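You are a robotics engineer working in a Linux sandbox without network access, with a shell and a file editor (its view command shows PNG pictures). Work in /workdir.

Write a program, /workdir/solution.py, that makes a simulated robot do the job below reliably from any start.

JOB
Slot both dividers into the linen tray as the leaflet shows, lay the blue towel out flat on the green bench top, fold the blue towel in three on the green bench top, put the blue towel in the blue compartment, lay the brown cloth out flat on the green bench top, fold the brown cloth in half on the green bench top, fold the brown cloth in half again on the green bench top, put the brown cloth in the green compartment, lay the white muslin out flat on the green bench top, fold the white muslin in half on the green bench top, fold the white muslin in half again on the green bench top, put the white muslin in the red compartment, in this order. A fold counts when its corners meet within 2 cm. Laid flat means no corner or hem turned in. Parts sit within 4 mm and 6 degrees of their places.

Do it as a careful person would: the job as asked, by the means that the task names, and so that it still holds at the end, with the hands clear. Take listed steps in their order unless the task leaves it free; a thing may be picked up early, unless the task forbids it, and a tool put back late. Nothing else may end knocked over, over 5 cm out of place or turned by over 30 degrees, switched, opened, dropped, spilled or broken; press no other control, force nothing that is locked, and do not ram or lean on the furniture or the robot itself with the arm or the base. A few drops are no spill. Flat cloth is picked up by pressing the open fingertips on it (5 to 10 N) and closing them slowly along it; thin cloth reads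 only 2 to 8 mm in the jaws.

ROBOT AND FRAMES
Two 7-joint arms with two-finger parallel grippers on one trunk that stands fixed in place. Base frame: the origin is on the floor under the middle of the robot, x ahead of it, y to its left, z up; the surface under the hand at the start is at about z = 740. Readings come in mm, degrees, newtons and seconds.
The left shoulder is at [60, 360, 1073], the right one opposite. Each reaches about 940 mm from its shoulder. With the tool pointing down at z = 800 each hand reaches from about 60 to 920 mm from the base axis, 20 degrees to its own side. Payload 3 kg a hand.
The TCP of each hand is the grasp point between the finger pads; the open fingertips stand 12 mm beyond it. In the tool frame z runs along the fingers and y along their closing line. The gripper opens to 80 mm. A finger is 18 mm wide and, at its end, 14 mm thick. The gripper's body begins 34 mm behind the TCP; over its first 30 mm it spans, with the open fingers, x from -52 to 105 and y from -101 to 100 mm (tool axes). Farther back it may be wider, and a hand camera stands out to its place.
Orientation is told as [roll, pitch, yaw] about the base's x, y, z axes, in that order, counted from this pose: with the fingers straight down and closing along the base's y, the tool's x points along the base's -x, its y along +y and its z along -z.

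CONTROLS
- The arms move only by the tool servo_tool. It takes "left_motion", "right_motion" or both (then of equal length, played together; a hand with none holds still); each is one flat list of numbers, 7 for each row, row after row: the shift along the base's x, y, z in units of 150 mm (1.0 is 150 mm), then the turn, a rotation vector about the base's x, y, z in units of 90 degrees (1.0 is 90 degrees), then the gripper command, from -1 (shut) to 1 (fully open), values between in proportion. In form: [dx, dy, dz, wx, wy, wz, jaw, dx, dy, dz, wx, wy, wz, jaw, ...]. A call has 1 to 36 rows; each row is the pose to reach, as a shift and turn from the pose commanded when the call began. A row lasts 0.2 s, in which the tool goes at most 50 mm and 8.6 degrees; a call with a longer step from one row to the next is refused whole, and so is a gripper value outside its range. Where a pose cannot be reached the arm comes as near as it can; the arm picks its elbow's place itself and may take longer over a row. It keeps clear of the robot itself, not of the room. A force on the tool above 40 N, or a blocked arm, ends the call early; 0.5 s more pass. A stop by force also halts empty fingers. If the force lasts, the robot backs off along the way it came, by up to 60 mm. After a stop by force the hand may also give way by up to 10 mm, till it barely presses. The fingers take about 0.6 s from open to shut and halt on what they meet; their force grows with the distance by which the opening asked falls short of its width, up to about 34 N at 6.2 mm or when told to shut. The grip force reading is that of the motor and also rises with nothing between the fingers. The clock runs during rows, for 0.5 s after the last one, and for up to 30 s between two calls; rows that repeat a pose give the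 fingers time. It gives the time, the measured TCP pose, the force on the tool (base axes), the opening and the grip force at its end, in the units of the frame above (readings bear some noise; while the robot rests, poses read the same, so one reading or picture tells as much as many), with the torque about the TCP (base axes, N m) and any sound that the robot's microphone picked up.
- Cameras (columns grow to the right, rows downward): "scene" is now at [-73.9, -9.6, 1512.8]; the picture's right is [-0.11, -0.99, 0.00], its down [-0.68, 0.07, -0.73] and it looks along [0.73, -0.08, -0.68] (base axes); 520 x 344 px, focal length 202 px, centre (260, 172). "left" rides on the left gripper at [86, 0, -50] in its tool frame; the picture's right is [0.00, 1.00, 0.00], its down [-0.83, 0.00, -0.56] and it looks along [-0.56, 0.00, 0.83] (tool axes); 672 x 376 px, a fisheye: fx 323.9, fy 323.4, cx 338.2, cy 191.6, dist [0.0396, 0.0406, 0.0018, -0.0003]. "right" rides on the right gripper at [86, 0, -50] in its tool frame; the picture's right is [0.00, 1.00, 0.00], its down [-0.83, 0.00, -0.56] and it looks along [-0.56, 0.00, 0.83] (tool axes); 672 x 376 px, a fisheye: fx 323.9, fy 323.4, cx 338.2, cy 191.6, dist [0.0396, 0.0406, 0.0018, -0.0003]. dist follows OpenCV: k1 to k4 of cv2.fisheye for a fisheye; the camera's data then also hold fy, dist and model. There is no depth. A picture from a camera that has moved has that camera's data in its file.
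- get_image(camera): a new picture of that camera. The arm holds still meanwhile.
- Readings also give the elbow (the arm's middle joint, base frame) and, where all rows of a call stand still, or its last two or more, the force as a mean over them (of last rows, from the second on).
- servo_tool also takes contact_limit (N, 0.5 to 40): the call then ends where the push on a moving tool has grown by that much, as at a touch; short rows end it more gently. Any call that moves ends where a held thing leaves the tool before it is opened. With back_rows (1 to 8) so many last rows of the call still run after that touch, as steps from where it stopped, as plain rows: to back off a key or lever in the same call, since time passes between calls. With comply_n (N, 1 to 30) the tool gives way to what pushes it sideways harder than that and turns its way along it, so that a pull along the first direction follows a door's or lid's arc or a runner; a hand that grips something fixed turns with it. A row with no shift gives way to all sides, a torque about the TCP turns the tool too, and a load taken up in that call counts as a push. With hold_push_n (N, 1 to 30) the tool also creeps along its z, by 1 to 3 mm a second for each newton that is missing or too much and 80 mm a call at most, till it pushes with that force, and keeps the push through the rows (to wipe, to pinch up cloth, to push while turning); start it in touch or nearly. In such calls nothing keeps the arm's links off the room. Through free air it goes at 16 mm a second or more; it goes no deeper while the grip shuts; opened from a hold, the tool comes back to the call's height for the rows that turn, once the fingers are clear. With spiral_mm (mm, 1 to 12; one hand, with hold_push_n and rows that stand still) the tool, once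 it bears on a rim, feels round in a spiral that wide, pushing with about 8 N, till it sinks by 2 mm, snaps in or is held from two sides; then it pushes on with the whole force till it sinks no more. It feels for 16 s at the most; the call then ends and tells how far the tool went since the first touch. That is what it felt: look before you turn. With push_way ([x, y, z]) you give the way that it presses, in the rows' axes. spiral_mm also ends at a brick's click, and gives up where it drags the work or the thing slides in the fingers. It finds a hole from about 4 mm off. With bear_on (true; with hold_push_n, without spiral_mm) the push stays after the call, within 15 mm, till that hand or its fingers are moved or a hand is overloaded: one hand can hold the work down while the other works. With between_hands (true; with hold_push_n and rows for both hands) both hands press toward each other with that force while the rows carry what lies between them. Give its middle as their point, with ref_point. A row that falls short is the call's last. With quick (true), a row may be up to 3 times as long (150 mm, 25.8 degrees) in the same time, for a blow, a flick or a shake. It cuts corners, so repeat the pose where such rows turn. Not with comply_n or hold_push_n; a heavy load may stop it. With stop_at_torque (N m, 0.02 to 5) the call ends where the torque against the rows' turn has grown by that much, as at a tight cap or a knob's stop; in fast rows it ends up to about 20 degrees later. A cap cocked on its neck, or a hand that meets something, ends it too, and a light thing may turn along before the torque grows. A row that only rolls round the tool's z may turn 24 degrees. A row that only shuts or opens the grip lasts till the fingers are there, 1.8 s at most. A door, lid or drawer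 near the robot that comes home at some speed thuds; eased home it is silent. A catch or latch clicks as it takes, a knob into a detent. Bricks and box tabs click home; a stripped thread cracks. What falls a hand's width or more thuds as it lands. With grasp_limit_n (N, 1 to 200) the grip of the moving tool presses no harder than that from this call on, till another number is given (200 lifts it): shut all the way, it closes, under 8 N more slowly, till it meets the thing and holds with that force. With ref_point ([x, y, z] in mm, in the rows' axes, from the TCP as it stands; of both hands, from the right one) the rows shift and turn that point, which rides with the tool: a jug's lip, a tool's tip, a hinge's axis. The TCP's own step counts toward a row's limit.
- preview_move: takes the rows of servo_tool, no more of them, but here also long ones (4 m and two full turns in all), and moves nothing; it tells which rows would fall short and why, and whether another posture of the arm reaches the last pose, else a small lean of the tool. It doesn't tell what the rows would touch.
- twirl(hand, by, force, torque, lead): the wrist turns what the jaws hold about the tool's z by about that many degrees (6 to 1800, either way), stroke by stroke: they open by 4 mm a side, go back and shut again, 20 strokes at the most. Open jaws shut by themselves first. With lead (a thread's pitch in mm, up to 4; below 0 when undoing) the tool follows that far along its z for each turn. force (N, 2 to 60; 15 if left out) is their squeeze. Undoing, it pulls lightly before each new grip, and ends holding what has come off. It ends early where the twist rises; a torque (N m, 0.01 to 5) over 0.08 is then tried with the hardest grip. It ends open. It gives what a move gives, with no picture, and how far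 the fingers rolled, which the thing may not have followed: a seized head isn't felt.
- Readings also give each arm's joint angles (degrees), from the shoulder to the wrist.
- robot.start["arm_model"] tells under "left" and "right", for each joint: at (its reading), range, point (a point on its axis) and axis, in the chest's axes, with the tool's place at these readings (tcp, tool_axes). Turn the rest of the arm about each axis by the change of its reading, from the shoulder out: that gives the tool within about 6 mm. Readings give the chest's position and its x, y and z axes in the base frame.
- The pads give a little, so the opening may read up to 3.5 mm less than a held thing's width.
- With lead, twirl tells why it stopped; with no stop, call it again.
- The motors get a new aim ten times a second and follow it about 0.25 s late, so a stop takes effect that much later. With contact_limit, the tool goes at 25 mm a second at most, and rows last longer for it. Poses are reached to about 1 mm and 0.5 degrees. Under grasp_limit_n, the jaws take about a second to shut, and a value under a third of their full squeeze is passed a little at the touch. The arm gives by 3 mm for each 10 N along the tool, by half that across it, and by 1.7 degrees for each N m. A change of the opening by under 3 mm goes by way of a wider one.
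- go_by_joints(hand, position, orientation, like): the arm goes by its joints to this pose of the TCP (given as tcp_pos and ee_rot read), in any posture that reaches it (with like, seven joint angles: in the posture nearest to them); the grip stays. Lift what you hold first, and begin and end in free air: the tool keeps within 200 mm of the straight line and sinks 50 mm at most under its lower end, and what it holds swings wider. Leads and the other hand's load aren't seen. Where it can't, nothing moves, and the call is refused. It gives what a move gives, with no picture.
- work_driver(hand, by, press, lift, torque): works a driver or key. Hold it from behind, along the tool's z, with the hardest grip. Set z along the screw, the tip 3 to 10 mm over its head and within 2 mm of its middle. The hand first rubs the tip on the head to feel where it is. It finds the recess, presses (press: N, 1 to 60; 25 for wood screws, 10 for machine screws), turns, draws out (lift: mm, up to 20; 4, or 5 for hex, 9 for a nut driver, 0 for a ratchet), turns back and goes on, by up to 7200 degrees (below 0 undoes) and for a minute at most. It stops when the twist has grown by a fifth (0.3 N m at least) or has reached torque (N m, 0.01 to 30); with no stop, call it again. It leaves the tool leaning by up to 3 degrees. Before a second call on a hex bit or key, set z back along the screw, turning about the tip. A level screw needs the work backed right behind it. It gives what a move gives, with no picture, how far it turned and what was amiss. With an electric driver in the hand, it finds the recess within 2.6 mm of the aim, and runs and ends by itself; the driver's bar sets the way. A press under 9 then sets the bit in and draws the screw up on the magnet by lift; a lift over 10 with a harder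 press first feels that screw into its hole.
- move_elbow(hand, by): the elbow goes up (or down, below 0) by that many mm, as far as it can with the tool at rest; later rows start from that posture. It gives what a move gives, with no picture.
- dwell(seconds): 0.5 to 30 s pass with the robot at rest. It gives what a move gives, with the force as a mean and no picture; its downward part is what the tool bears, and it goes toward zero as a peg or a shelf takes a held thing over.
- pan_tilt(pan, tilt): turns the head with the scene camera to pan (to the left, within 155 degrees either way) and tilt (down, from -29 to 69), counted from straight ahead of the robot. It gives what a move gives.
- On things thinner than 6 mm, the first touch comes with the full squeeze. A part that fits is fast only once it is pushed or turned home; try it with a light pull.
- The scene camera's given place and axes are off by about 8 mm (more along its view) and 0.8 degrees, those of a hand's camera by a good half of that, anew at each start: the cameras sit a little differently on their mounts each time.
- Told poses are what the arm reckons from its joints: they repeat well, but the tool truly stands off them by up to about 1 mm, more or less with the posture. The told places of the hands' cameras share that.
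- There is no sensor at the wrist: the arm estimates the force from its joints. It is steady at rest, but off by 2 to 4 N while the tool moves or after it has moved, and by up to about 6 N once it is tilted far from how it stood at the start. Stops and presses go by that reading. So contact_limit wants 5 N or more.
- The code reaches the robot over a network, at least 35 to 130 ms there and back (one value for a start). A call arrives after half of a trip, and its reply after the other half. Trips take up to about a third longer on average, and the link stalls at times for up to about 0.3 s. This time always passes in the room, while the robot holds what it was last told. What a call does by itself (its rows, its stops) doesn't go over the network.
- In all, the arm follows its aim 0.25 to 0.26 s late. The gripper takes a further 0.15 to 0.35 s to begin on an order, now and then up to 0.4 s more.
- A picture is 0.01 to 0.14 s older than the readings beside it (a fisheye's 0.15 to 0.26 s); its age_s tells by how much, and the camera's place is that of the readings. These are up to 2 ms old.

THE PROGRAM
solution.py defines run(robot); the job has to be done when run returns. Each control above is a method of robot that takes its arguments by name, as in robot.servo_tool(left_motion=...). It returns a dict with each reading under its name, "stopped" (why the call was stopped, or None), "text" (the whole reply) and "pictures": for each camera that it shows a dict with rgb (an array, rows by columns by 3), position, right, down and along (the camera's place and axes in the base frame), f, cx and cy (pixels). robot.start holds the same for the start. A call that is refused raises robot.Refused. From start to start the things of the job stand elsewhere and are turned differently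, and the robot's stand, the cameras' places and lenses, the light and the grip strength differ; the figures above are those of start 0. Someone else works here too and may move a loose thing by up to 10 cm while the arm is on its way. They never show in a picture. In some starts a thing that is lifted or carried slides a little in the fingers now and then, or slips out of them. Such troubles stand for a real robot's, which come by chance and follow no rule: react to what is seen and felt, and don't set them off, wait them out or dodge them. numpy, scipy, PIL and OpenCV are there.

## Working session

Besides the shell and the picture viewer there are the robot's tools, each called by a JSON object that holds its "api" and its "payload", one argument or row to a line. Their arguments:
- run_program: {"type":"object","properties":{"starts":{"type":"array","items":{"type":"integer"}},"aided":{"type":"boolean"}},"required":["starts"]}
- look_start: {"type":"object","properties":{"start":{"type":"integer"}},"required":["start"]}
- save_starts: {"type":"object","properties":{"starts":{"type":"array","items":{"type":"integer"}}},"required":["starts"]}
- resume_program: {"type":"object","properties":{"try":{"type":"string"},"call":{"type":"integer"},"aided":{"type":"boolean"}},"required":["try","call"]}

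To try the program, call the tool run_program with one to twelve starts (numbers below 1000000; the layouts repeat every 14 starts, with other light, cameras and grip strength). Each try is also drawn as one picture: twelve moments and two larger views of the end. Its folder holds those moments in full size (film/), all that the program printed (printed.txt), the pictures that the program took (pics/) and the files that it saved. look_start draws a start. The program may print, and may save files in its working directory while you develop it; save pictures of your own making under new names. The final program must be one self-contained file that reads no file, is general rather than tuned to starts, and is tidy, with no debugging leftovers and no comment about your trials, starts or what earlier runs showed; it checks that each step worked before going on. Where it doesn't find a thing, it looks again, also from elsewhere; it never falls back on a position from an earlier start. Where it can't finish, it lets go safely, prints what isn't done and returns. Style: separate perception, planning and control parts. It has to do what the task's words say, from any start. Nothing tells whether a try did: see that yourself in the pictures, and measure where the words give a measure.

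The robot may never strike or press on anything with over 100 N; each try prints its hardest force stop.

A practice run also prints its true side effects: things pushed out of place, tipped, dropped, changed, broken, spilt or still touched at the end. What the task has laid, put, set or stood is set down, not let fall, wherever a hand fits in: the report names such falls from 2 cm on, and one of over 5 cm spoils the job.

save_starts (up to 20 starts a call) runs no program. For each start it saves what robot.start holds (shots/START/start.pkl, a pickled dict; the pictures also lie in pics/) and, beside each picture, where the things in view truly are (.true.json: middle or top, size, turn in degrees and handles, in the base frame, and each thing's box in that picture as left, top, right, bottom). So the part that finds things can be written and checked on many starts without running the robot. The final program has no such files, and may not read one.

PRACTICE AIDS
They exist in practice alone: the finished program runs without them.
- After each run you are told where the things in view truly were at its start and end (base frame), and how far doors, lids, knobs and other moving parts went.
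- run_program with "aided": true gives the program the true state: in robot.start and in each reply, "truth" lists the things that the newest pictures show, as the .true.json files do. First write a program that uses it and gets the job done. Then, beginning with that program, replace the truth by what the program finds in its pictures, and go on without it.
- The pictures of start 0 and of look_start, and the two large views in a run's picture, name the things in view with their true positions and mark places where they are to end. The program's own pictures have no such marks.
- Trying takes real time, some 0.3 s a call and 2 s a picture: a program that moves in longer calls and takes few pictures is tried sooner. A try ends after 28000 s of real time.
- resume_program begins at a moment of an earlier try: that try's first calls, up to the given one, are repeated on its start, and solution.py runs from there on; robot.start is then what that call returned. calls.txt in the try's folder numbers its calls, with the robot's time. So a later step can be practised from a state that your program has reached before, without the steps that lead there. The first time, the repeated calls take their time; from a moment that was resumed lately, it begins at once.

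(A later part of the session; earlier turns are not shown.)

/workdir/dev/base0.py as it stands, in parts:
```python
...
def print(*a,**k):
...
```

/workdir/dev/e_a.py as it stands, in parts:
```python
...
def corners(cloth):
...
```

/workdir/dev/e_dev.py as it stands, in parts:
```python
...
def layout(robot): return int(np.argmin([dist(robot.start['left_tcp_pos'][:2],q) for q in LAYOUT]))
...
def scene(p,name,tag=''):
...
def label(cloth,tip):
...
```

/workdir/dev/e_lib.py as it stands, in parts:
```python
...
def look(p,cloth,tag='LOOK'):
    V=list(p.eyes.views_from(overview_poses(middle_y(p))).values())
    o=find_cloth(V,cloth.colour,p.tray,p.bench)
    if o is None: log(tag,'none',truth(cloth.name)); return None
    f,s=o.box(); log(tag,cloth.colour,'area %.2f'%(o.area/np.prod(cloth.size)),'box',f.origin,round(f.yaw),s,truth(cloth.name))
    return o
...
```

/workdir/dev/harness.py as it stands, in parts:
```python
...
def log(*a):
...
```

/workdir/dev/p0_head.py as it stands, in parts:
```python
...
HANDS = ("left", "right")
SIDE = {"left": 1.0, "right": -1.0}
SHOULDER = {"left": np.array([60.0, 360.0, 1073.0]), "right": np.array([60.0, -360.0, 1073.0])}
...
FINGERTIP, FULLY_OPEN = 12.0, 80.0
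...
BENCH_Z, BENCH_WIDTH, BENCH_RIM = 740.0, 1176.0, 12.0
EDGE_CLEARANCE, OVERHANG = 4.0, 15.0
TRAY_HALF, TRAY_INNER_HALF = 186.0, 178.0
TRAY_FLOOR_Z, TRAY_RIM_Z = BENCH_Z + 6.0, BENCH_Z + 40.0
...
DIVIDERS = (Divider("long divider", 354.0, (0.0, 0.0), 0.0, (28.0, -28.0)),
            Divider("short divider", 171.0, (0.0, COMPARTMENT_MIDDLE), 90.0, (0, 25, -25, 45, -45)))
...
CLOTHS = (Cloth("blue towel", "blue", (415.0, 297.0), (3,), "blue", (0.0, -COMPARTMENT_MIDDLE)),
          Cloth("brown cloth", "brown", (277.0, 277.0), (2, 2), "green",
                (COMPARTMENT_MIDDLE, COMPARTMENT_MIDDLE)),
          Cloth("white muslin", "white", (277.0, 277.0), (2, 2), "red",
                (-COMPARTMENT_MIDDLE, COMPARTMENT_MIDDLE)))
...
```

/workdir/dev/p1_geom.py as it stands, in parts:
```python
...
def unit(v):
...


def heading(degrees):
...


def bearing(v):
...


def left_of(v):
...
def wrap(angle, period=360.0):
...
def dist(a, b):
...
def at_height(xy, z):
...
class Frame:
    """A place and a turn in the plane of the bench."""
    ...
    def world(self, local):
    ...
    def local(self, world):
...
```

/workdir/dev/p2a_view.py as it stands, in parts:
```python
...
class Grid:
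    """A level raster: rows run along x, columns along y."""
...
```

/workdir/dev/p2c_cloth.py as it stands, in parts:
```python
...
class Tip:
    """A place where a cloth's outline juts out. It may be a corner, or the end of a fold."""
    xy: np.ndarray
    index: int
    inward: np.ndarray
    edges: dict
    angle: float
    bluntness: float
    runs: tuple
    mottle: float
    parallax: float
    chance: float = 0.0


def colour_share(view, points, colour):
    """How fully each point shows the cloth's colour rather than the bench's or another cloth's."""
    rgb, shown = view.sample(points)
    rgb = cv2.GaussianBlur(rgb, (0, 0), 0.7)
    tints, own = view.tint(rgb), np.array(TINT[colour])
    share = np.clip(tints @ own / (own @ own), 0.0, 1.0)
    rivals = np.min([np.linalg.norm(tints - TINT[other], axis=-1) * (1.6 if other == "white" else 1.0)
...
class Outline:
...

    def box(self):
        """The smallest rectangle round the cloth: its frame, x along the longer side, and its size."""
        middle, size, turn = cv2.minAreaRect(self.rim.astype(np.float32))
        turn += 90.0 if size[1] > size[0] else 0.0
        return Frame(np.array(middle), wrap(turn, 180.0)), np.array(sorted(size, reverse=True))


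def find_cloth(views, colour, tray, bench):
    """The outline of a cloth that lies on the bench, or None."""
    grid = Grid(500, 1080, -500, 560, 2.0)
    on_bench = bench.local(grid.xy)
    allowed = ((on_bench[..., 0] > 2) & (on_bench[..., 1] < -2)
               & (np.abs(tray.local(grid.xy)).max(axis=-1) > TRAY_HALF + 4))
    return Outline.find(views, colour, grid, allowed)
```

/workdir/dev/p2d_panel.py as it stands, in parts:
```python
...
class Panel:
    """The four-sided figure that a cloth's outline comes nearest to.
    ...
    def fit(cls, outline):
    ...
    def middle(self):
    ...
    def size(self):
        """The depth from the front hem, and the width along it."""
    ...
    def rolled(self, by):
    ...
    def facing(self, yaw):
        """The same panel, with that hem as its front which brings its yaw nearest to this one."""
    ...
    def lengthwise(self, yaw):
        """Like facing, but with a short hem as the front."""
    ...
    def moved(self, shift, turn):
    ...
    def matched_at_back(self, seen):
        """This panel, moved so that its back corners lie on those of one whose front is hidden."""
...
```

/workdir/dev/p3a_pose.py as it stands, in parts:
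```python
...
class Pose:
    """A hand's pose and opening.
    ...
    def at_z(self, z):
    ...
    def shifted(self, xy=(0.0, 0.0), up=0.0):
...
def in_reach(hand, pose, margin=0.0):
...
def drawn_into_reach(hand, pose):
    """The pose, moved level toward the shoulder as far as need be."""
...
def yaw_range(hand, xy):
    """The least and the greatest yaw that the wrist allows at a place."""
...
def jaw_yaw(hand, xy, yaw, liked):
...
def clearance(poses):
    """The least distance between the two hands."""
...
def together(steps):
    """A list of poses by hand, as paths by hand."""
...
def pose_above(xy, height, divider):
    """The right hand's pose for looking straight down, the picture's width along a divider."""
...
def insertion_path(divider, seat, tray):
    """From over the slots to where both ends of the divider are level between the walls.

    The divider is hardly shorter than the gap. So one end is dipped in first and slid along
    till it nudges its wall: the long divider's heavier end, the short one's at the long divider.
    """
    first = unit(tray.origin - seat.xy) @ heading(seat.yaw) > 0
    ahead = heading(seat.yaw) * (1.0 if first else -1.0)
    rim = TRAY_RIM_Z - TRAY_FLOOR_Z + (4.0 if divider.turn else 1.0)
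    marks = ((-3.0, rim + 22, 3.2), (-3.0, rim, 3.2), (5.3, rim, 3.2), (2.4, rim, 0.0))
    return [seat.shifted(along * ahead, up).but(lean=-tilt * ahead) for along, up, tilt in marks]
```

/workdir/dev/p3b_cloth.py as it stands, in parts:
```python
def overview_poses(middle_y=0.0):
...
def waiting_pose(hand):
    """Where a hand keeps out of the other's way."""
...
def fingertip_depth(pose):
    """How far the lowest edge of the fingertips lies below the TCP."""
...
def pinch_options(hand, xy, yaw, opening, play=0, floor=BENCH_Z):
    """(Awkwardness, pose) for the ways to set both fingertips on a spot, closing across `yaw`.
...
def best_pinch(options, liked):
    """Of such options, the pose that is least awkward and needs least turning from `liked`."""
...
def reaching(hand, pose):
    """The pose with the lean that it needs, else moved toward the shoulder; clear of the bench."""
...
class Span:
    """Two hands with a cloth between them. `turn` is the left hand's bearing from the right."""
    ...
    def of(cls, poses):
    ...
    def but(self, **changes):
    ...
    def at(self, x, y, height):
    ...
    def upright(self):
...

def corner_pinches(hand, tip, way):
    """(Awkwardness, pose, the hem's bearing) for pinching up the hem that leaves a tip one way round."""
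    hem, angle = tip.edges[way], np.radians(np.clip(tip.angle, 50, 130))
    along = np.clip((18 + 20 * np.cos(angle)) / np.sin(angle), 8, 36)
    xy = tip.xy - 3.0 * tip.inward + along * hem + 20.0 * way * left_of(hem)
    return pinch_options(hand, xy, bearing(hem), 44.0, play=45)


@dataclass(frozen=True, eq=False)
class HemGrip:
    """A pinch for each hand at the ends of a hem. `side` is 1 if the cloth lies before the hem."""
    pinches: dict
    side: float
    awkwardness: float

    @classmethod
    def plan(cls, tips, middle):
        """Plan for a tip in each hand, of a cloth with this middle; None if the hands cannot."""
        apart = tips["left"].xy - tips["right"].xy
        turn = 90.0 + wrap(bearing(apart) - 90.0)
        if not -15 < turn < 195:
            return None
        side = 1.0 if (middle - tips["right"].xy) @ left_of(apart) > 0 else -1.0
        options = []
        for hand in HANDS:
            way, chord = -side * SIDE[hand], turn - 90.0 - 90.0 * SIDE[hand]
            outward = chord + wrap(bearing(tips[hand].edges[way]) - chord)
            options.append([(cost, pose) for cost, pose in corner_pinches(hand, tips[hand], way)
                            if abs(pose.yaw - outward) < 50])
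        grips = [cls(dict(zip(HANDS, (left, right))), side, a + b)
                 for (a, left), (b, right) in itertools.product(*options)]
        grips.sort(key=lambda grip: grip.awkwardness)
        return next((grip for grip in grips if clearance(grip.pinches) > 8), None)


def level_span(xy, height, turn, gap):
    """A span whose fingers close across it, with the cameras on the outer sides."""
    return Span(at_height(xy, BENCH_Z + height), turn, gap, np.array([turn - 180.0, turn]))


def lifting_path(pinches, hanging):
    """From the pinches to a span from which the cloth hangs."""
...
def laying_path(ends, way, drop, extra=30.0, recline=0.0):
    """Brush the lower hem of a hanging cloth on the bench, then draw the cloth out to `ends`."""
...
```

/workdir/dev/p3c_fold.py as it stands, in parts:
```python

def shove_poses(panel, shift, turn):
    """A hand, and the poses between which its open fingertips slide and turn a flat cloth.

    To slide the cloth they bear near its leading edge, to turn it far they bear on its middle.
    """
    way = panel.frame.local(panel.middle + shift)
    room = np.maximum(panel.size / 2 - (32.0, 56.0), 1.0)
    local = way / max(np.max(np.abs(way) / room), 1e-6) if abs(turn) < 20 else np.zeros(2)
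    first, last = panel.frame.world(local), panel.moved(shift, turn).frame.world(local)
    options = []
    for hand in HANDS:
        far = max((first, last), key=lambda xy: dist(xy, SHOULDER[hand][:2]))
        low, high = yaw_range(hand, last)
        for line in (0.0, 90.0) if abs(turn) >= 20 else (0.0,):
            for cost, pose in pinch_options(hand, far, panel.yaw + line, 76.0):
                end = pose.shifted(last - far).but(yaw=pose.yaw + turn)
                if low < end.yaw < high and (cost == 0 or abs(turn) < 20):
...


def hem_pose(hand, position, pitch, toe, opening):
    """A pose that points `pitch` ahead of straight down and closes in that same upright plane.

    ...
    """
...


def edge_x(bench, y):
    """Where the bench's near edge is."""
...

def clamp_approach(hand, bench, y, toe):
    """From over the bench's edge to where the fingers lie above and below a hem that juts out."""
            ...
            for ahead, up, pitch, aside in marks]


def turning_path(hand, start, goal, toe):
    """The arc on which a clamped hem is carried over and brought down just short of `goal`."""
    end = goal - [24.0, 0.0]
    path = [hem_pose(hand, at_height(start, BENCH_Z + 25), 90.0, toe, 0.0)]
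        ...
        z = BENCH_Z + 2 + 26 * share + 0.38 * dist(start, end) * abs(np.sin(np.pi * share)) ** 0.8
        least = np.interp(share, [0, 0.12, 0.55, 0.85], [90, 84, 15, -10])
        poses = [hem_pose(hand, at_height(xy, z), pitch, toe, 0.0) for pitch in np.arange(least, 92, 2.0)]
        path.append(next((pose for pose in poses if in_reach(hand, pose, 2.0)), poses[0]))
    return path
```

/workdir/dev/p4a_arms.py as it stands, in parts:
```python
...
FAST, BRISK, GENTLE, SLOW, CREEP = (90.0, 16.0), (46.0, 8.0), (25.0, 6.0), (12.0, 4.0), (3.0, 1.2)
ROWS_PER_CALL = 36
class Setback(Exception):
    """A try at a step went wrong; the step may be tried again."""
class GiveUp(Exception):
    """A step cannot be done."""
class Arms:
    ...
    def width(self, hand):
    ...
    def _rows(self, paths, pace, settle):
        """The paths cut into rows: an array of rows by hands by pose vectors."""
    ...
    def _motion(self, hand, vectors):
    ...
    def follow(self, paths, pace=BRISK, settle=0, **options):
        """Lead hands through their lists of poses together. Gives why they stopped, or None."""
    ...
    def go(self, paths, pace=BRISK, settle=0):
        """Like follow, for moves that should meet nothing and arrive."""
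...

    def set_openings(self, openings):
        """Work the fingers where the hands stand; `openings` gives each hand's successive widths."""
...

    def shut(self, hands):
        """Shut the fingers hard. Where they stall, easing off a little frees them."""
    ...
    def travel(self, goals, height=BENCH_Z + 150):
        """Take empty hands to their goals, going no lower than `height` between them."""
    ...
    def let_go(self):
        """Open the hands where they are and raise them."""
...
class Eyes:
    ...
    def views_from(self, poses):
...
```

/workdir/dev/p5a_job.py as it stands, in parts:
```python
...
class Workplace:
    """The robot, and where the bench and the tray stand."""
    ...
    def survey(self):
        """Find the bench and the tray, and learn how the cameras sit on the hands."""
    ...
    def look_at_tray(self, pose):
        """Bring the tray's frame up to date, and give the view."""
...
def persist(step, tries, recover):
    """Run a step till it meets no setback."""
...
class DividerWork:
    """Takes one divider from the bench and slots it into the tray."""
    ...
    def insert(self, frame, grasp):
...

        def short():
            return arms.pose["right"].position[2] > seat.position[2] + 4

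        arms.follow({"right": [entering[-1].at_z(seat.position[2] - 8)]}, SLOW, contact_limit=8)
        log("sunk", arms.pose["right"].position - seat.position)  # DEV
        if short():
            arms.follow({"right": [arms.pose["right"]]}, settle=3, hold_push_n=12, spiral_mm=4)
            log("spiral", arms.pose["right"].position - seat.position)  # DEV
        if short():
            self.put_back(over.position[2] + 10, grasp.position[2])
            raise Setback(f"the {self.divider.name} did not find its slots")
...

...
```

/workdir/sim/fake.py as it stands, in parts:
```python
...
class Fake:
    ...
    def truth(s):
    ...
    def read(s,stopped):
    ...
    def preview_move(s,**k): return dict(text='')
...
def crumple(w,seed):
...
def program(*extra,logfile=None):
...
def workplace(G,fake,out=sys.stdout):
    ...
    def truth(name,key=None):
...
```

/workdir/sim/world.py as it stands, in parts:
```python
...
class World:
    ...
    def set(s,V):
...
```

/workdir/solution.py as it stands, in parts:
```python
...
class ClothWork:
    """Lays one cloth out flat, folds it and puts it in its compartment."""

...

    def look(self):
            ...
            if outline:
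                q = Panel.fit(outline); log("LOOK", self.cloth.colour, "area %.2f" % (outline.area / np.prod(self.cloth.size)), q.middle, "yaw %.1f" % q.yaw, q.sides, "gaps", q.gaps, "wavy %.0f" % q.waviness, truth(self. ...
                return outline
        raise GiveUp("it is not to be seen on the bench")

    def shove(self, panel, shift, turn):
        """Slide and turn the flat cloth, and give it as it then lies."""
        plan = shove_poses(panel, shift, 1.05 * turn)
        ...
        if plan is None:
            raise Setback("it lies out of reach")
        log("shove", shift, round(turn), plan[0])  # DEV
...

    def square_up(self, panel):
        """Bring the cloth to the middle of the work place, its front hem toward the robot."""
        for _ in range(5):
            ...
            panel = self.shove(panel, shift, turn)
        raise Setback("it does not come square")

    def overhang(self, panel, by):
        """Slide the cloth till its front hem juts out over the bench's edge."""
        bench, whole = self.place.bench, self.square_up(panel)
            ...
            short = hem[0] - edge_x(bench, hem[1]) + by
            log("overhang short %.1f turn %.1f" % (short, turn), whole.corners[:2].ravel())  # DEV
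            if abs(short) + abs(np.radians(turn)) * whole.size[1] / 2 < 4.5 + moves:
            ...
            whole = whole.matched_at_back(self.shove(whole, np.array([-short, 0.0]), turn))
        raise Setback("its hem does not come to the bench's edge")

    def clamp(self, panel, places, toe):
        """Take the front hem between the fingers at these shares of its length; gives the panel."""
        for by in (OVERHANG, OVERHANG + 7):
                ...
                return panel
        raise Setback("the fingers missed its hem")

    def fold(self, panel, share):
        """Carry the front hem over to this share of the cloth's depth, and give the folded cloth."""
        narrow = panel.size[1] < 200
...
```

```bash
cd /workdir/dev; python3 - <<'E'
import re
s=open('p2c_cloth.py').read()
s=s.replace('''    parallax: float
    chance: float = 0.0
''','''    parallax: float

    @property
    def chance(self):
        """How likely this is an own corner: those are square or keen, crisp, even and low."""
        odds = (np.interp(self.angle, (42, 60, 88, 110, 150), (2.7, 0.7, 1.7, 0.9, -2.0))
                - 0.2 * min(self.bluntness, 6) - 0.8 * np.log(12 * self.mottle + 0.25)
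                - 0.5 * np.log1p(self.parallax))
        return 1 / (1 + np.exp(-odds))
''')
s=s.replace('''    def box(self):''','''    def foothold(self, way):
        """A spot well inside the cloth: near its edge toward `way`, or its middle if that is zero."""
        spots = self.grid.xy[self.depth >= min(30.0 if any(way) else 55.0, self.depth.max() - 2)] - self.middle
        merit = spots @ way - 0.8 * np.abs(spots @ left_of(way)) - 0.1 * np.linalg.norm(spots, axis=1)
        return self.middle + spots[np.argmax(merit)]

    def box(self):''')
s=s.replace("grid = Grid(500, 1080, -500, 560, 2.0)","grid = Grid(500, 1000, -500, 560, 2.0)")
s=s.replace("& (np.abs(tray.local(grid.xy)).max(axis=-1) > TRAY_HALF + 4))","& (np.abs(tray.local(grid.xy)).max(axis=-1) > TRAY_HALF + 4)\n               & ((grid.xy[..., 0] < BACK_LIMIT + 12) | (on_bench[..., 1] > -300)))")
open('p2c_cloth.py','w').write(s)

s=open('p0_head.py').read()
s=s.replace("EDGE_CLEARANCE, OVERHANG = 4.0, 15.0","BACK_LIMIT, EDGE_CLEARANCE, OVERHANG = 958.0, 4.0, 13.0")
open('p0_head.py','w').write(s)

s=open('p3a_pose.py').read()
s=s.replace('''    The divider is hardly shorter than the gap. So one end is dipped in first and slid along
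    till it nudges its wall: the long divider's heavier end, the short one's at the long divider.''','''    The divider is hardly shorter than the gap. So one end is dipped in first and kept against its
    wall till the other is in: the long divider's heavier end, the short one's at the long divider.''')
s=s.replace("marks = ((-3.0, rim + 22, 3.2), (-3.0, rim, 3.2), (5.3, rim, 3.2), (2.4, rim, 0.0))","marks = ((-3.0, rim + 22, 3.2), (-3.0, rim + 1, 3.2), (4.0, rim, 3.2), (4.8, rim - 12, 3.2),\n             (3.0, rim - 15, 0.0))")
open('p3a_pose.py','w').write(s)
s=open('p5a_job.py').read()
s=s.replace('''
        def short():
            return arms.pose["right"].position[2] > seat.position[2] + 4

''','')
s=s.replace('''        if short():
            arms.follow({"right": [arms.pose["right"]]}, settle=3, hold_push_n=12, spiral_mm=4)
            log("spiral", arms.pose["right"].position - seat.position)  # DEV
        if short():
''','''        if arms.pose["right"].position[2] > seat.position[2] + 4:
''')
open('p5a_job.py','w').write(s)

s=open('p3b_cloth.py').read()
a=s.index('def corner_pinches'); b=s.index('def level_span')
s=s[:a]+'''def corner_pinches(hand, tip, way):
    """(Awkwardness, pose) for the ways to pinch up the hem that leaves a tip one way round."""
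    hem, angle = tip.edges[way], np.radians(np.clip(tip.angle, 50, 130))
    along = np.clip((18 + 20 * np.cos(angle)) / np.sin(angle), 8, 36)
    xy = tip.xy - 3.0 * tip.inward + along * hem + 20.0 * way * left_of(hem)
    return pinch_options(hand, xy, bearing(hem), 44.0, play=45)


@dataclass(frozen=True, eq=False)
class HemGrip:
    """A tip and a pinch for each hand. `side` is 1 if the cloth lies before them, else -1."""
    tips: dict
    pinches: dict
    side: float
    awkwardness: float

    @classmethod
    def plan(cls, pair, middle):
        """Plan for two tips of a cloth with this middle; None if the hands cannot take them."""
        tips = dict(zip(HANDS, sorted(pair, key=lambda tip: -tip.xy[1])))
        apart = tips["left"].xy - tips["right"].xy
        turn = bearing(apart)
        if abs(turn - 90) > 50:
            return None
        side = 1.0 if (middle - tips["right"].xy) @ left_of(apart) > 0 else -1.0
        options = []
        for hand in HANDS:
            way, chord = -side * SIDE[hand], turn - 90.0 - 90.0 * SIDE[hand]
            outward = chord + wrap(bearing(tips[hand].edges[way]) - chord)
            options.append([(cost, pose) for cost, pose in corner_pinches(hand, tips[hand], way)
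                            if abs(pose.yaw - outward) < 50])
        grips = [cls(tips, dict(zip(HANDS, (left, right))), side, a + b)
                 for (a, left), (b, right) in itertools.product(*options)]
        grips.sort(key=lambda grip: grip.awkwardness)
        return next((grip for grip in grips if clearance(grip.pinches) > 8
                     and Span.of(grip.pinches).gap > 115), None)


@dataclass(frozen=True, eq=False)
class Drag:
    """One hand's pinch at a tip, by which the cloth is hung up and drawn out sideways."""
    hand: str
    tip: Tip
    pinch: Pose

    @classmethod
    def plan(cls, tip):
        hand = "left" if tip.xy[1] > 0 else "right"
        pinch = best_pinch(corner_pinches(hand, tip, 1) + corner_pinches(hand, tip, -1), 0.0)
        return pinch and cls(hand, tip, pinch)


def pair_worth(tips, i, j, cloth):
    """How much of the cloth is likely to lie open after it has hung from two of its tips."""
    chances = [tip.chance for tip in tips]
    between = min(max(chances[i + 1:j], default=0), max(chances[:i] + chances[j + 1:], default=0))
    apart = dist(tips[i].xy, tips[j].xy) / cloth.size[0]
    one_hem = 0.9 if apart < 0.5 else 0.0 if apart > 1.05 else np.interp(between, (0.2, 0.45), (0.9, 0.15))
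    both = chances[i] * chances[j]
    return both * (0.25 + 0.75 * one_hem) + 0.3 * (chances[i] + chances[j] - 2 * both) + 0.05 * apart


def spreading_moves(outline, cloth, shunned, near):
    """(Worth, move) for opening a cloth further, best first.

    A move is a HemGrip, a Drag, or an angle by which to turn the cloth so as to offer two tips.
    """
    tips = [tip for tip in outline.tips() if tip.angle < 145 and tip.xy[0] > near]
    merit = [0.5 ** sum(dist(tip.xy, xy) < 25 for xy in shunned) for tip in tips]
    fairly_open = outline.area > 0.6 * np.prod(cloth.size)
    moves = [(0.12 + 0.14 * tip.chance * m, Drag.plan(tip)) for tip, m in zip(tips, merit)]
    for i, j in itertools.combinations(range(len(tips)), 2):
        worth, chord = merit[i] * merit[j] * pair_worth(tips, i, j, cloth), tips[j].xy - tips[i].xy
        grip = HemGrip.plan((tips[i], tips[j]), outline.middle)
        if grip:
            flips = fairly_open and grip.side > 0
            moves.append((worth * (0.7 if flips else 1.0) * 0.94 ** grip.awkwardness, grip))
        inward = left_of(chord) * np.sign((outline.middle - tips[i].xy) @ left_of(chord))
        turn = wrap(-bearing(inward), 360.0 if fairly_open else 180.0)
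        if np.linalg.norm(chord) > 160 and (abs(turn) > 20 or not grip):
            moves.append((worth * (0.85 - abs(turn) / 1800), turn))
    return sorted((move for move in moves if move[1] is not None), key=lambda move: -move[0])


'''+s[b:]
open('p3b_cloth.py','w').write(s)

s=open('p3c_fold.py').read()
a=s.index('def shove_poses'); b=s.index('def hem_pose')
s=s[:a]+'''def shove_path(outline, pivot, shift, turn):
    """A hand, and the poses through which its open fingertips slide and turn a cloth; or None.

    To slide the cloth they bear near its leading edge, to turn it far they bear on its middle.
    """
    twisting = abs(turn) >= 20
    ways = [heading(outline.box()[0].yaw + 90 * k) for k in range(4)]
    way = max(ways, key=lambda way: way @ shift)
    frames = []
    for share in np.linspace(0, 1, 7 if twisting else 2):
        frame = Frame(pivot + share * shift, share * turn)
        beyond = frame.world(outline.rim - pivot)[:, 0].max() - BACK_LIMIT
        frames.append(Frame(frame.origin - [max(beyond, 0.0) * (share > 0), 0.0], frame.yaw))
    spot = outline.foothold(0 * way if twisting else way)
    for nearer in np.arange(0.0, 200.0, 20.0):
        if outline.grid.at(outline.depth, spot - [nearer, 0.0]) < 12:
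            return None
        places = [frame.world(spot - [nearer, 0.0] - pivot) for frame in frames]
        options = []
        for hand, line in itertools.product(HANDS, (0.0, 90.0) if twisting else (0.0,)):
            far = max(places, key=lambda xy: dist(xy, SHOULDER[hand][:2]))
            low, high = yaw_range(hand, places[-1])
            for cost, pose in pinch_options(hand, far, bearing(way) + line, 76.0):
                if low < pose.yaw + turn < high and cost < (0.01 if twisting else 1.2):
                    cost += abs(pose.yaw + turn / 2 + 30 * SIDE[hand]) / 400 - SIDE[hand] * far[1] / 500
                    options.append((cost, hand, [pose.shifted(xy - far).but(yaw=pose.yaw + frame.yaw)
                                                 for xy, frame in zip(places, frames)]))
        if options:
            return min(options, key=lambda option: option[0])[1:]
    return None


'''+s[b:]
a=s.index('def clamp_approach'); b=s.index('def turning_path')
s=s[:a]+'''def hem_pose_in_reach(hand, position, least_pitch, toe=0.0):
    poses = [hem_pose(hand, position, pitch, toe, 0.0) for pitch in np.arange(least_pitch, 92, 2.0)]
    return next((pose for pose in poses if in_reach(hand, pose, 2.0)), poses[0])


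def clamp_paths(hand, bench, y, toe):
    """The way down before the bench's edge, and the way from there onto a hem that juts out.

    The lower finger follows the arc of a drooping hem upward, and stays level as the grip shuts.
    """
    x = edge_x(bench, y) - FINGERTIP - EDGE_CLEARANCE - 0.13 * toe

    def pose(ahead, up, opening=60.0, pitch=90.0, aside=0.0):
        position = np.array([x + ahead, y + SIDE[hand] * aside, BENCH_Z + 1.5 + up])
        return hem_pose(hand, position, pitch, toe, opening)

    return ([pose(-40, 150, pitch=70.0, aside=2 * toe), pose(-42, 20), pose(-36, 0), pose(-12, 0)],
            [pose(0, 0), pose(0, 0), pose(0, 7), pose(-5, 15), pose(-8, 27), pose(-8, 27), pose(0, 27),
             pose(0, 27, 34.0), pose(0, 14, 8.0), pose(0, 1, 2.0)])


'''+s[b:]
s=s.replace("end = goal - [24.0, 0.0]","end = goal - [21.0, 0.0]")
s=s.replace('''        least = np.interp(share, [0, 0.12, 0.55, 0.85], [90, 84, 15, -10])
        poses = [hem_pose(hand, at_height(xy, z), pitch, toe, 0.0) for pitch in np.arange(least, 92, 2.0)]
        path.append(next((pose for pose in poses if in_reach(hand, pose, 2.0)), poses[0]))
    return path
''','''        pitch = np.interp(share, [0, 0.12, 0.55, 0.85], [90, 84, 15, -10])
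        path.append(hem_pose_in_reach(hand, at_height(xy, z), pitch, toe))
    return path


def stowing_paths(start, length, middle):
    """The right hand's ways to hang a folded cloth up by its front, carry it, and lay it round `middle`."""
    def pose(xy, z, pitch):
        return hem_pose_in_reach("right", at_height(xy, z), pitch)

    hanging, end = TRAY_RIM_Z + 24 + length, middle - [length / 2 - 20, 0.0]
    lift = [pose(start, BENCH_Z + 25, 90), pose(start + [0.2 * length, 0], BENCH_Z + 0.7 * length, 70),
            pose(start + [0.55 * length, 0], hanging, 45)]
    lay = [pose(end + [ahead * (length - 20), 0], z, pitch) for ahead, z, pitch in (
        (0.97, hanging, 40), (0.97, TRAY_FLOOR_Z + length - 6, 40), (0.77, TRAY_FLOOR_Z + 0.8 * length, 35),
        (0.4, TRAY_FLOOR_Z + 10 + 0.42 * length, 22), (0.0, TRAY_FLOOR_Z + 28, 8))]
    return lift, lay[:1], lay[1:]
''')
open('p3c_fold.py','w').write(s)

s=open('p4a_arms.py').read()
s=s.replace('''    def set_openings(self''','''    def can_follow(self, paths):
        rows = self._rows(paths, (400.0, 60.0), 0)[:ROWS_PER_CALL]
        motions = {f"{hand}_motion": self._motion(hand, rows[:, i]) for i, hand in enumerate(paths)}
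        text = self.robot.preview_move(**motions)["text"]
        if "fall short" in text: log("preview", text[:200].replace("\\n", " "))  # DEV
        return "fall short" not in text

    def set_openings(self''')
open('p4a_arms.py','w').write(s)
E
cat > p4b_handling.py <<'E'


class Handling:
    """The hands' moves on cloth."""

    def __init__(self, arms):
        self.arms = arms

    def hover(self, poses):
        """Bring hands over their poses, and any other hand out of the way."""
        self.arms.travel({hand: poses[hand].shifted(up=65) if hand in poses else waiting_pose(hand)
                          for hand in HANDS}, BENCH_Z + 130)

    def press(self, poses, force, clear=5.0):
        """From above, set the open fingertips on the cloth."""
        arms = self.arms
        arms.follow({hand: [pose.shifted(up=clear)] for hand, pose in poses.items()}, GENTLE)
        arms.follow({hand: [arms.pose[hand]] for hand in poses}, settle=2, hold_push_n=force,
                    push_way=[0, 0, -1])

    def shove(self, hand, path, clear):
        """Slide a cloth under the fingertips."""
        arms = self.arms
        self.hover({hand: path[0]})
        self.press({hand: path[0]}, 6.0, clear)
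        arms.follow({hand: [pose.at_z(arms.pose[hand].position[2]) for pose in path[1:]]}, (12.0, 5.4),
                    settle=1, hold_push_n=6.0, push_way=[0, 0, -1])
        arms.go({hand: [arms.pose[hand].shifted(up=60)]})

    def pinch(self, poses, middle, clear=6.0):
        """Pinch the cloth up; a hand that catches nothing tries again, nearer the cloth's middle."""
        arms, empty = self.arms, dict(poses)
        self.hover(poses)
        for _ in range(3):
            self.press(empty, 7.0, clear)
            arms.shut(list(empty))
            log("pinch", {h: (arms.width(h), arms.pose[h].position, round(g.yaw), round(np.linalg.norm(g.lean))) for h, g in empty.items()})  # DEV
            empty = {hand: pose.shifted(10 * unit(middle - pose.xy)).but(opening=min(pose.opening + 14, 76))
                     for hand, pose in empty.items() if arms.width(hand) < 0.8}
            if not empty:
                return
            arms.go({hand: [arms.pose[hand].shifted(up=25), pose.shifted(up=30)]
                     for hand, pose in empty.items()}, GENTLE, settle=2)
        raise Setback("the fingers did not catch it")

    def release(self, hands, opening, away=(0.0, 0.0)):
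        """Open the fingers, clear of the bench, and raise them."""
        arms = self.arms
        lowest = {hand: BENCH_Z + fingertip_depth(arms.pose[hand]) + 4 for hand in hands}
        arms.follow({hand: [arms.pose[hand].at_z(max(arms.pose[hand].position[2], z)).but(opening=opening)]
                     for hand, z in lowest.items()})
        arms.go({hand: [drawn_into_reach(hand, arms.pose[hand].shifted(away, up=up)) for up in (16, 70)]
                 for hand in hands}, GENTLE)

    def stretch(self, span, most):
        """Part the hands till the cloth between them is taut. Gives the gap to carry it at."""
        self.arms.follow(together([span.but(gap=most).poses()]), SLOW, contact_limit=6)
        return Span.of(self.arms.pose).gap - 6

    def clamp(self, paths):
        """Close the fingers on a hem that juts out over the bench's edge. Gives whether all hold it."""
        arms = self.arms
        ways_down = {hand: way_down for hand, (way_down, _) in paths.items()}
        arms.travel({hand: ways_down[hand][0] if hand in paths else waiting_pose(hand) for hand in HANDS})
        arms.go({hand: way[1:] for hand, way in ways_down.items()})
        arms.go({hand: way_on for hand, (_, way_on) in paths.items()}, (14.0, 4.0))
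        arms.shut(list(paths))
        log("clamp", {h: (arms.width(h), arms.pose[h].position) for h in paths})  # DEV
        if all(0.6 < arms.width(hand) < 16 for hand in paths):
            return True
        arms.set_openings({hand: [60.0] for hand in paths})
        arms.go({hand: way[::-1] for hand, way in ways_down.items()})
        return False
E
cat > p5b_cloth.py <<'E'


class ClothWork:
    """Lays one cloth out flat, folds it and puts it in its compartment."""

    def __init__(self, place, cloth):
        self.place, self.cloth = place, cloth
        self.arms, self.hands = place.arms, Handling(place.arms)
        self.middle_y = float(np.clip(place.tray.origin[1] + TRAY_HALF + 310, -70, 0))
        self.front_x = edge_x(place.bench, self.middle_y)
        self.outline = None

    def run(self):
        persist(self.try_once, 4, self.arms.let_go)

    def try_once(self):
        panel = self.lay_flat()
        for layers in self.cloth.folds:
            panel = panel.lengthwise(0.0) if np.ptp(panel.size) > 60 else panel.facing(FRONT)
            if layers == 3:
                panel = self.fold(panel, 0.655).rolled(2)
            panel = self.fold(panel, 1.0)
        self.stow(panel.lengthwise(0.0) if np.ptp(panel.size) > 60 else panel)

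    def look(self):
        """Find the cloth's outline, from right above it if it lies off to one side."""
        place = self.place
        for aside in (0, 200, -150):
            y = self.middle_y + aside
            for _ in range(2):
                views = place.eyes.views_from(overview_poses(y))
                self.outline = find_cloth(list(views.values()), self.cloth.colour, place.tray, place.bench)
                if self.outline is None or abs(self.outline.middle[1] - y) < 200:
                    break
                y = float(np.clip(self.outline.middle[1], -200, 250))
            if self.outline:
                q = Panel.fit(self.outline); log("LOOK", self.cloth.colour, "area %.2f" % self.share, q.middle, "yaw %.1f" % q.yaw, q.sides, "gaps", q.gaps, "wavy %.0f" % q.waviness, truth(self.cloth.name))  # DEV
                return self.outline
        raise GiveUp("it is not to be seen on the bench")

    @property
    def share(self):
        """How much of the cloth lies open."""
        return self.outline.area / np.prod(self.cloth.size)

    def shove(self, pivot, shift, turn=0.0, clear=6.0):
        """Slide the cloth and turn it about a point, and look at it again. Gives the turn made."""
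        for shift, turn in ((shift, turn), (shift, 0.0), ((-50.0, 0.0), 0.0)):
            plan = shove_path(self.outline, pivot, np.array(shift), turn * (1.04 if abs(turn) > 20 else 1.0))
            if plan:
                log("shove", np.array(shift), round(turn), plan[0], plan[1][0].xy)  # DEV
                self.hands.shove(*plan, clear)
                self.look()
                return turn
        raise Setback("it lies out of reach")

    def set_aside(self, x):
        """If the cloth lies in the work place, carry it to the bench's left end."""
        arms, outline = self.arms, self.look()
        if outline.rim[:, 1].min() > self.middle_y + 190:
            return
        spots = (outline.foothold(np.zeros(2)), outline.foothold(np.array([-0.7, 0.7])))
        pinch = best_pinch([o for xy in spots for o in pinch_options("left", xy, 0.0, 60.0, play=90)], 0.0)
        if pinch is None:
            raise GiveUp("it lies out of reach")
        self.hands.pinch({"left": pinch}, outline.middle, 14.0)
        goal = np.array([x, self.place.bench.origin[1] - 120])
        marks = ((pinch.xy, 260), (goal - [40, 0], 260), (goal, 45))
        arms.go({"left": [arms.pose["left"].shifted(up=60)]
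                 + [reaching("left", Pose(at_height(xy, BENCH_Z + up), opening=0.0)) for xy, up in marks]})
        self.hands.release(["left"], 60.0)
        if self.look().rim[:, 1].min() < self.middle_y + 150:
            raise Setback("it still lies in the work place")

    def lay_flat(self):
        """Work on the cloth till it lies flat, and give its panel."""
        self.look()
        shunned, shares, shoves = [], [], 0
        for step in range(30):
            outline, panel = self.outline, Panel.fit(self.outline)
            lack = np.array(self.cloth.size) - panel.lengthwise(0.0).size
            squarish = self.share > 0.86 and panel.gaps.max() < 13 + step / 5 and panel.waviness < 14 + step / 5
            try:
                if np.sum(outline.rim[:, 0] < self.front_x + BENCH_RIM + 6) > 25 and shoves < 3:
                    shoves += 1
                    self.shove(outline.middle, (min(90.0, BACK_LIMIT - outline.rim[:, 0].max()), 0.0))
                elif squarish and lack.max() < 15 + step / 3 and self.share > 0.935 - step / 1000:
                    log("FLAT", len(shares), truth(self.cloth.name))  # DEV
                    return panel
                elif squarish and shoves < 2:
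                    shoves += 1
                    way = heading(panel.lengthwise(0.0).yaw + 90 * np.argmax(lack))
                    self.shove(panel.middle, 35 * way * np.sign(way @ ([760, self.middle_y] - panel.middle)))
                else:
                    stuck = len(shares) >= 3 and max(shares[-2:] + [self.share]) < 0.55
                    move = self.choose_move(shunned, stuck, shoves < 3)
                    if isinstance(move, float):
                        shoves = 3
                        self.shove(outline.middle, [700, self.middle_y] - outline.middle, move, 12.0)
                        continue
                    shares = [] if isinstance(move, Drag) else shares + [self.share]
                    shunned += [tip.xy for tip in ([move.tip] if isinstance(move, Drag) else move.tips.values())]
                    self.drag(move) if isinstance(move, Drag) else self.spread(move)
                    shunned, shoves = [], 0
                    self.look()
            except Setback as setback:
                log("SETBACK", setback)  # DEV
                self.arms.let_go()
                self.look()
        raise GiveUp("it does not come flat")

    def choose_move(self, shunned, stuck, may_turn):
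        """The best move that the arms can make; a drag fetches a far cloth and loosens a stuck one."""
        outline = self.outline
        far = dist(outline.middle, (700, self.middle_y)) > 230
        moves = spreading_moves(outline, self.cloth, shunned, self.front_x + BENCH_RIM + 7)
        if (far or stuck) and self.share < 0.6:
            moves.sort(key=lambda move: not isinstance(move[1], Drag))
        log("tips", [(t.xy.astype(int).tolist(), round(t.angle), round(100 * t.chance), label(self.cloth, t)) for t in outline.tips() if t.angle < 145])  # DEV
        for worth, move in moves:
            if isinstance(move, HemGrip):
                over = {hand: pose.shifted(up=120) for hand, pose in move.pinches.items()}
                lift = lifting_path(move.pinches, self.hanging_span(move))
                if not self.arms.can_follow(together([over, move.pinches] + lift[1::2])):
                    continue
            if may_turn or not isinstance(move, float):
                log("ACT", round(worth, 2), ("turn", round(move)) if isinstance(move, float) else ("drag", label(self.cloth, move.tip)) if isinstance(move, Drag) else ("pair", [label(self.cloth, t) for t in move.tips.values()], move.side))  # DEV
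                return move
        return 60.0

    def hanging_span(self, grip):
        gap = Span.of(grip.pinches).gap
        return level_span((670, self.middle_y), self.cloth.size[0] + 20, 90.0, max(gap - 12, 135.0))

    def spread(self, grip):
        """Hang the cloth up by two tips, pull it taut, and lay it down toward the robot.

        A cloth that hangs by one hem is drawn out over the bench's edge, where that hem falls open.
        """
        arms, (length, width) = self.arms, self.cloth.size
        self.hands.pinch(grip.pinches, self.outline.middle)
        span = self.hanging_span(grip)
        arms.go(together(lifting_path(dict(arms.pose), span)), settle=1)
        gap = self.hands.stretch(span, np.hypot(length, width))
        hem = min((length, width), key=lambda side: abs(gap + 42 - side))
        by_hem = abs(gap + 42 - hem) < 24
        drop = (length + width - hem if by_hem else width) - 45
        end = self.front_x + (-30 if by_hem and self.share > 0.5 and IRON else 60)
        log("taut", round(gap), by_hem, round(end), [arms.width(h) for h in HANDS], truth(self.cloth.name))  # DEV
        ends = level_span((end, self.middle_y), 30, 90.0, gap).upright()
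        arms.go(together(laying_path(ends, np.array([-1.0, 0.0]), drop)), (35.0, 8.0))
        self.hands.release(HANDS, 40.0, (-15.0, 0.0))

    def drag(self, move):
        """Hang the cloth up by one tip, and draw it out across the work place."""
        arms, hand = self.arms, move.hand
        self.hands.pinch({hand: move.pinch}, self.outline.middle)
        drop, way = np.hypot(*self.cloth.size) - 55, np.array([0.0, SIDE[hand]])
        end = np.array([690.0, self.middle_y - 20]) + way * (drop / 2 - 10)
        yaw = jaw_yaw(hand, end, 0.0, arms.pose[hand].yaw)
        lay = together(laying_path({hand: Pose(at_height(end, BENCH_Z + 30), yaw, opening=0.0)}, way, drop, 0.0))
        raised = reaching(hand, arms.pose[hand].but(lean=(0.0, 0.0)).at_z(BENCH_Z + 0.7 * drop))
        arms.go({hand: [arms.pose[hand].shifted(up=45), raised, lay[hand][0]]}, settle=2)
        arms.go({hand: lay[hand][1:]}, (35.0, 8.0))
        self.hands.release([hand], 40.0, 15 * way)

    def move_panel(self, panel, shift, turn):
        """Slide and turn the flat cloth, and give it as it then lies."""
        turned = self.shove(panel.middle, shift, turn)
        return Panel.fit(self.outline).facing(panel.yaw + turned)

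    def square_up(self, panel):
        """Bring the cloth to the middle of the work place, its front hem toward the robot."""
        for _ in range(5):
            turn = wrap(self.place.bench.yaw - panel.yaw)
            x = max(self.front_x + 26 + panel.size[0] / 2, 690.0)
            shift = np.array([x, max(self.middle_y, -35.0)]) - panel.middle
            in_view = panel.corners[:, 0].min() > self.front_x + BENCH_RIM + 4
            if abs(turn) < 14 and abs(shift[1]) < 45 and in_view:
                return panel
            panel = self.move_panel(panel, shift, turn)
        raise Setback("it does not come square")

    def overhang(self, whole, by):
        """Slide the cloth till its front hem juts out over the bench's edge."""
        bench = self.place.bench
        for moves in range(4):
            turn = wrap(bench.yaw - whole.yaw)
            hem = whole.moved(np.zeros(2), turn).corners[:2].mean(axis=0)
            short = hem[0] - edge_x(bench, hem[1]) + by
            log("overhang short %.1f turn %.1f" % (short, turn), whole.corners[:2].ravel())  # DEV
            if abs(short) + abs(np.radians(turn)) * whole.size[1] / 2 < 4.5 + moves:
                return whole
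            whole = whole.matched_at_back(self.move_panel(whole, np.array([-short, 0.0]), turn))
        raise Setback("its hem does not come to the bench's edge")

    def clamp(self, panel, places, toe):
        """Take the front hem between the fingers at these shares of its length; gives the panel."""
        panel = self.square_up(panel)
        for by in (OVERHANG, OVERHANG + 8):
            panel = self.overhang(panel, by)
            left, right = panel.corners[:2, 1]
            if self.hands.clamp({hand: clamp_paths(hand, self.place.bench, left + share * (right - left), toe)
                                 for hand, share in places.items()}):
                scene(self.place, self.cloth.name, "clamped")  # DEV
                return panel
        raise Setback("the fingers missed its hem")

    def fold(self, panel, share):
        """Carry the front hem over to this share of the cloth's depth, and give the folded cloth."""
        inset, toe = (11.0, 7.0) if panel.size[1] < 200 else (17.0, 0.0)
        panel = self.clamp(panel, {"left": inset / panel.size[1], "right": 1 - inset / panel.size[1]}, toe)
        paths = {}
        for hand, (front, back) in zip(HANDS, panel.corners[[[0, 3], [1, 2]]]):
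            start = self.arms.pose[hand].xy
            goal = front + share * (back - front) + [0.0, start[1] - front[1]]
            paths[hand] = turning_path(hand, start, goal, toe)
        self.arms.go(paths, (25.0, 8.0))
        self.hands.release(HANDS, 26.0, (8.0, 0.0))
        folded = Panel.fit(self.look()).facing(panel.yaw)
        wanted = panel.size * [1 - share / 2, 1.0]
        log("FOLDED", share, "off", folded.size - wanted, truth(self.cloth.name))  # DEV
        if np.abs(folded.size - wanted).max() > 22 or folded.gaps.max() > 22:
            raise Setback("the fold is not neat")
        return folded

    def stow(self, panel):
        """Hang the folded cloth up by its front, and lay it in its compartment."""
        place, arms = self.place, self.arms
        panel = self.clamp(panel, {"right": 0.5}, 0.0)
        lift, carry, lay = stowing_paths(arms.pose["right"].xy, panel.size[0], place.tray.world(self.cloth.place))
        arms.go({"right": lift}, (25.0, 8.0))
        arms.go({"right": carry}, (36.0, 8.0), settle=3)
        scene(self.place, self.cloth.name, "hanging")  # DEV
        arms.go({"right": lay}, GENTLE)
        self.hands.release(["right"], 24.0, (-6.0, 0.0))
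        place.look_at_tray(pose_above(place.tray.world((0, self.cloth.place[1] * 0.6)), 300, DIVIDERS[0]))
        log("STOWED", truth(self.cloth.name), place.tray.world(self.cloth.place))  # DEV
E
cat > e_j.py <<'E'
IRON=True; FRONT=180.0
def heap_to_tray(p,cloth):
    w=ClothWork(p,cloth); a=p.arms; o=w.look(); h='right'
    g=best_pinch(pinch_options(h,o.middle,0,60,play=90),0); w.hands.pinch({h:g},o.middle,14); t=p.tray.world(cloth.place)
    a.go({h:[a.pose[h].shifted(up=60)]+[reaching(h,Pose(at_height(xy,z),opening=0.)) for xy,z in ((g.xy,1100),(t-[40,0],1100),(t,820))]}); w.hands.release([h],60)
def attempt(f,*a):
    try: f(*a); return True
    except (GiveUp,Setback) as e: log('GIVEUP',e)
    except Exception: log('BUG',traceback.format_exc())
class TimeUp(BaseException): pass
def cap(limit):
    look=ClothWork.look
    def capped(self):
        if _S['t']>limit: raise TimeUp()
        return look(self)
    ClothWork.look=capped
def main(robot):
    global IRON,FRONT
    n=layout(robot); IRON=n%2==0; FRONT=180.0 if n%4<2 else 0.0; log('LAYOUT',n,IRON,FRONT); cap(470)
    p=Workplace(robot); p.survey(); p.arms.travel({'left':waiting_pose('left')})
    for d in DIVIDERS: attempt(DividerWork(p,d).run)
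    try:
        if n<6: attempt(ClothWork(p,CLOTHS[1]).set_aside,885.); order=CLOTHS
        else: attempt(heap_to_tray,p,CLOTHS[0]); order=CLOTHS[1:]
        if n>=9: attempt(ClothWork(p,CLOTHS[1]).set_aside,885.); order=order[::-1]
        for c in order:
            if not attempt(ClothWork(p,c).run): break
    except TimeUp: log('TIMEUP')
E
./build.sh e_dev.py e_j.py; cat > ../sim/t3.py <<'E'
from fake import *
import traceback
G=program('e_dev.py','e_j.py'); blue=sys.argv[1]=='b'; cloth=G['CLOTHS'][0 if blue else 1]
w=World(size=(.29,.41) if blue else (.27,.27),young=5e4,solver='CG'); w.set(w.rest+[-10,-100,0]); f=Fake(w,cloth.name,cloth.colour); f.LAYERS=True; p=workplace(G,f)
c=G['ClothWork'](p,cloth); p.look_at_tray=lambda q:None
if sys.argv[2]=='u':
    crumple(w,4); w.set(w.V+[50,100,0]); c.set_aside(885.); c.lay_flat()
else:
    G['Handling'].clamp=lambda s,P,f=G['Handling'].clamp:f(s,P) or True
    q=G['Panel'].fit(c.look()).lengthwise(0)
    try: c.fold(q,0.655)
    except G['Setback'] as e: print(e)
    c.stow(G['Panel'].fit(c.look()))
E
cd ../sim; (timeout 170 python3 t3.py s u > /tmp/a.txt 2>&1 &  timeout 170 python3 t3.py b f > /tmp/b.txt 2>&1; wait); cut -c1-230 /tmp/a.txt | head -40; cut -c1-230 /tmp/b.txt | head -40
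```

```text
1865 ../solution.py
[   3] LOOK brown area 0.22 [771.2   5.7] yaw 3.7 [153.6 127.3  73.5 220.7] gaps [50.8  5.5 19.4  0.8] wavy 23 ([[872, -1, 771], [693, 19, 812], [772, 47, 765], [773, 80, 773]], 0.26, 841)
[   8] pinch {'left': (2.8, array([760. ,  10. , 753.8]), 0, 0)}
Traceback (most recent call last):
  File "/workdir/sim/t3.py", line 7, in <module>
    crumple(w,4); w.set(w.V+[50,100,0]); c.set_aside(885.); c.lay_flat()
                                         ~~~~~~~~~~~^^^^^^
  File "/workdir/dev/p5b_cloth.py", line 72, in set_aside
    if self.look().rim[:, 1].min() < self.middle_y + 150:
       ~~~~~~~~~^^
  File "/workdir/dev/p5b_cloth.py", line 39, in look
    raise GiveUp("it is not to be seen on the bench")
prog.GiveUp: it is not to be seen on the bench
[   0] LOOK blue area 0.98 [721. -99.] yaw 0.0 [411.3 291.3 411.3 291.3] gaps [2.6 3.6 2.8 1.9] wavy 0 ([[575, -305, 741], [865, -305, 741], [865, 105, 741], [575, 105, 741]], 0.99, 741)
Traceback (most recent call last):
  File "/workdir/sim/t3.py", line 11, in <module>
    try: c.fold(q,0.655)
         ~~~~~~^^^^^^^^^
  File "/workdir/dev/p5b_cloth.py", line 212, in fold
    panel = self.clamp(panel, {"left": inset / panel.size[1], "right": 1 - inset / panel.size[1]}, toe)
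  File "/workdir/dev/p5b_cloth.py", line 199, in clamp
    panel = self.square_up(panel)
  File "/workdir/dev/p5b_cloth.py", line 181, in square_up
    panel = self.move_panel(panel, shift, turn)
  File "/workdir/dev/p5b_cloth.py", line 169, in move_panel
    turned = self.shove(panel.middle, shift, turn)
  File "/workdir/dev/p5b_cloth.py", line 49, in shove
    plan = shove_path(self.outline, pivot, np.array(shift), turn * (1.04 if abs(turn) > 20 else 1.0))
  File "/workdir/dev/p3c_fold.py", line 18, in shove_path
    if outline.grid.at(outline.depth, spot - [nearer, 0.0]) < 12:
       ~~~~~~~~~~~~~~~^^^^^^^^^^^^^^^^^^^^^^^^^^^^^^^^^^^^^
  File "/workdir/dev/p2a_view.py", line 120, in at
    return ndimage.map_coordinates(raster.astype(np.float32), cell, order=1)
           ~~~~~~~~~~~~~~~~~~~~~~~^^^^^^^^^^^^^^^^^^^^^^^^^^^^^^^^^^^^^^^^^^
RuntimeError: input and output rank must be > 0
```

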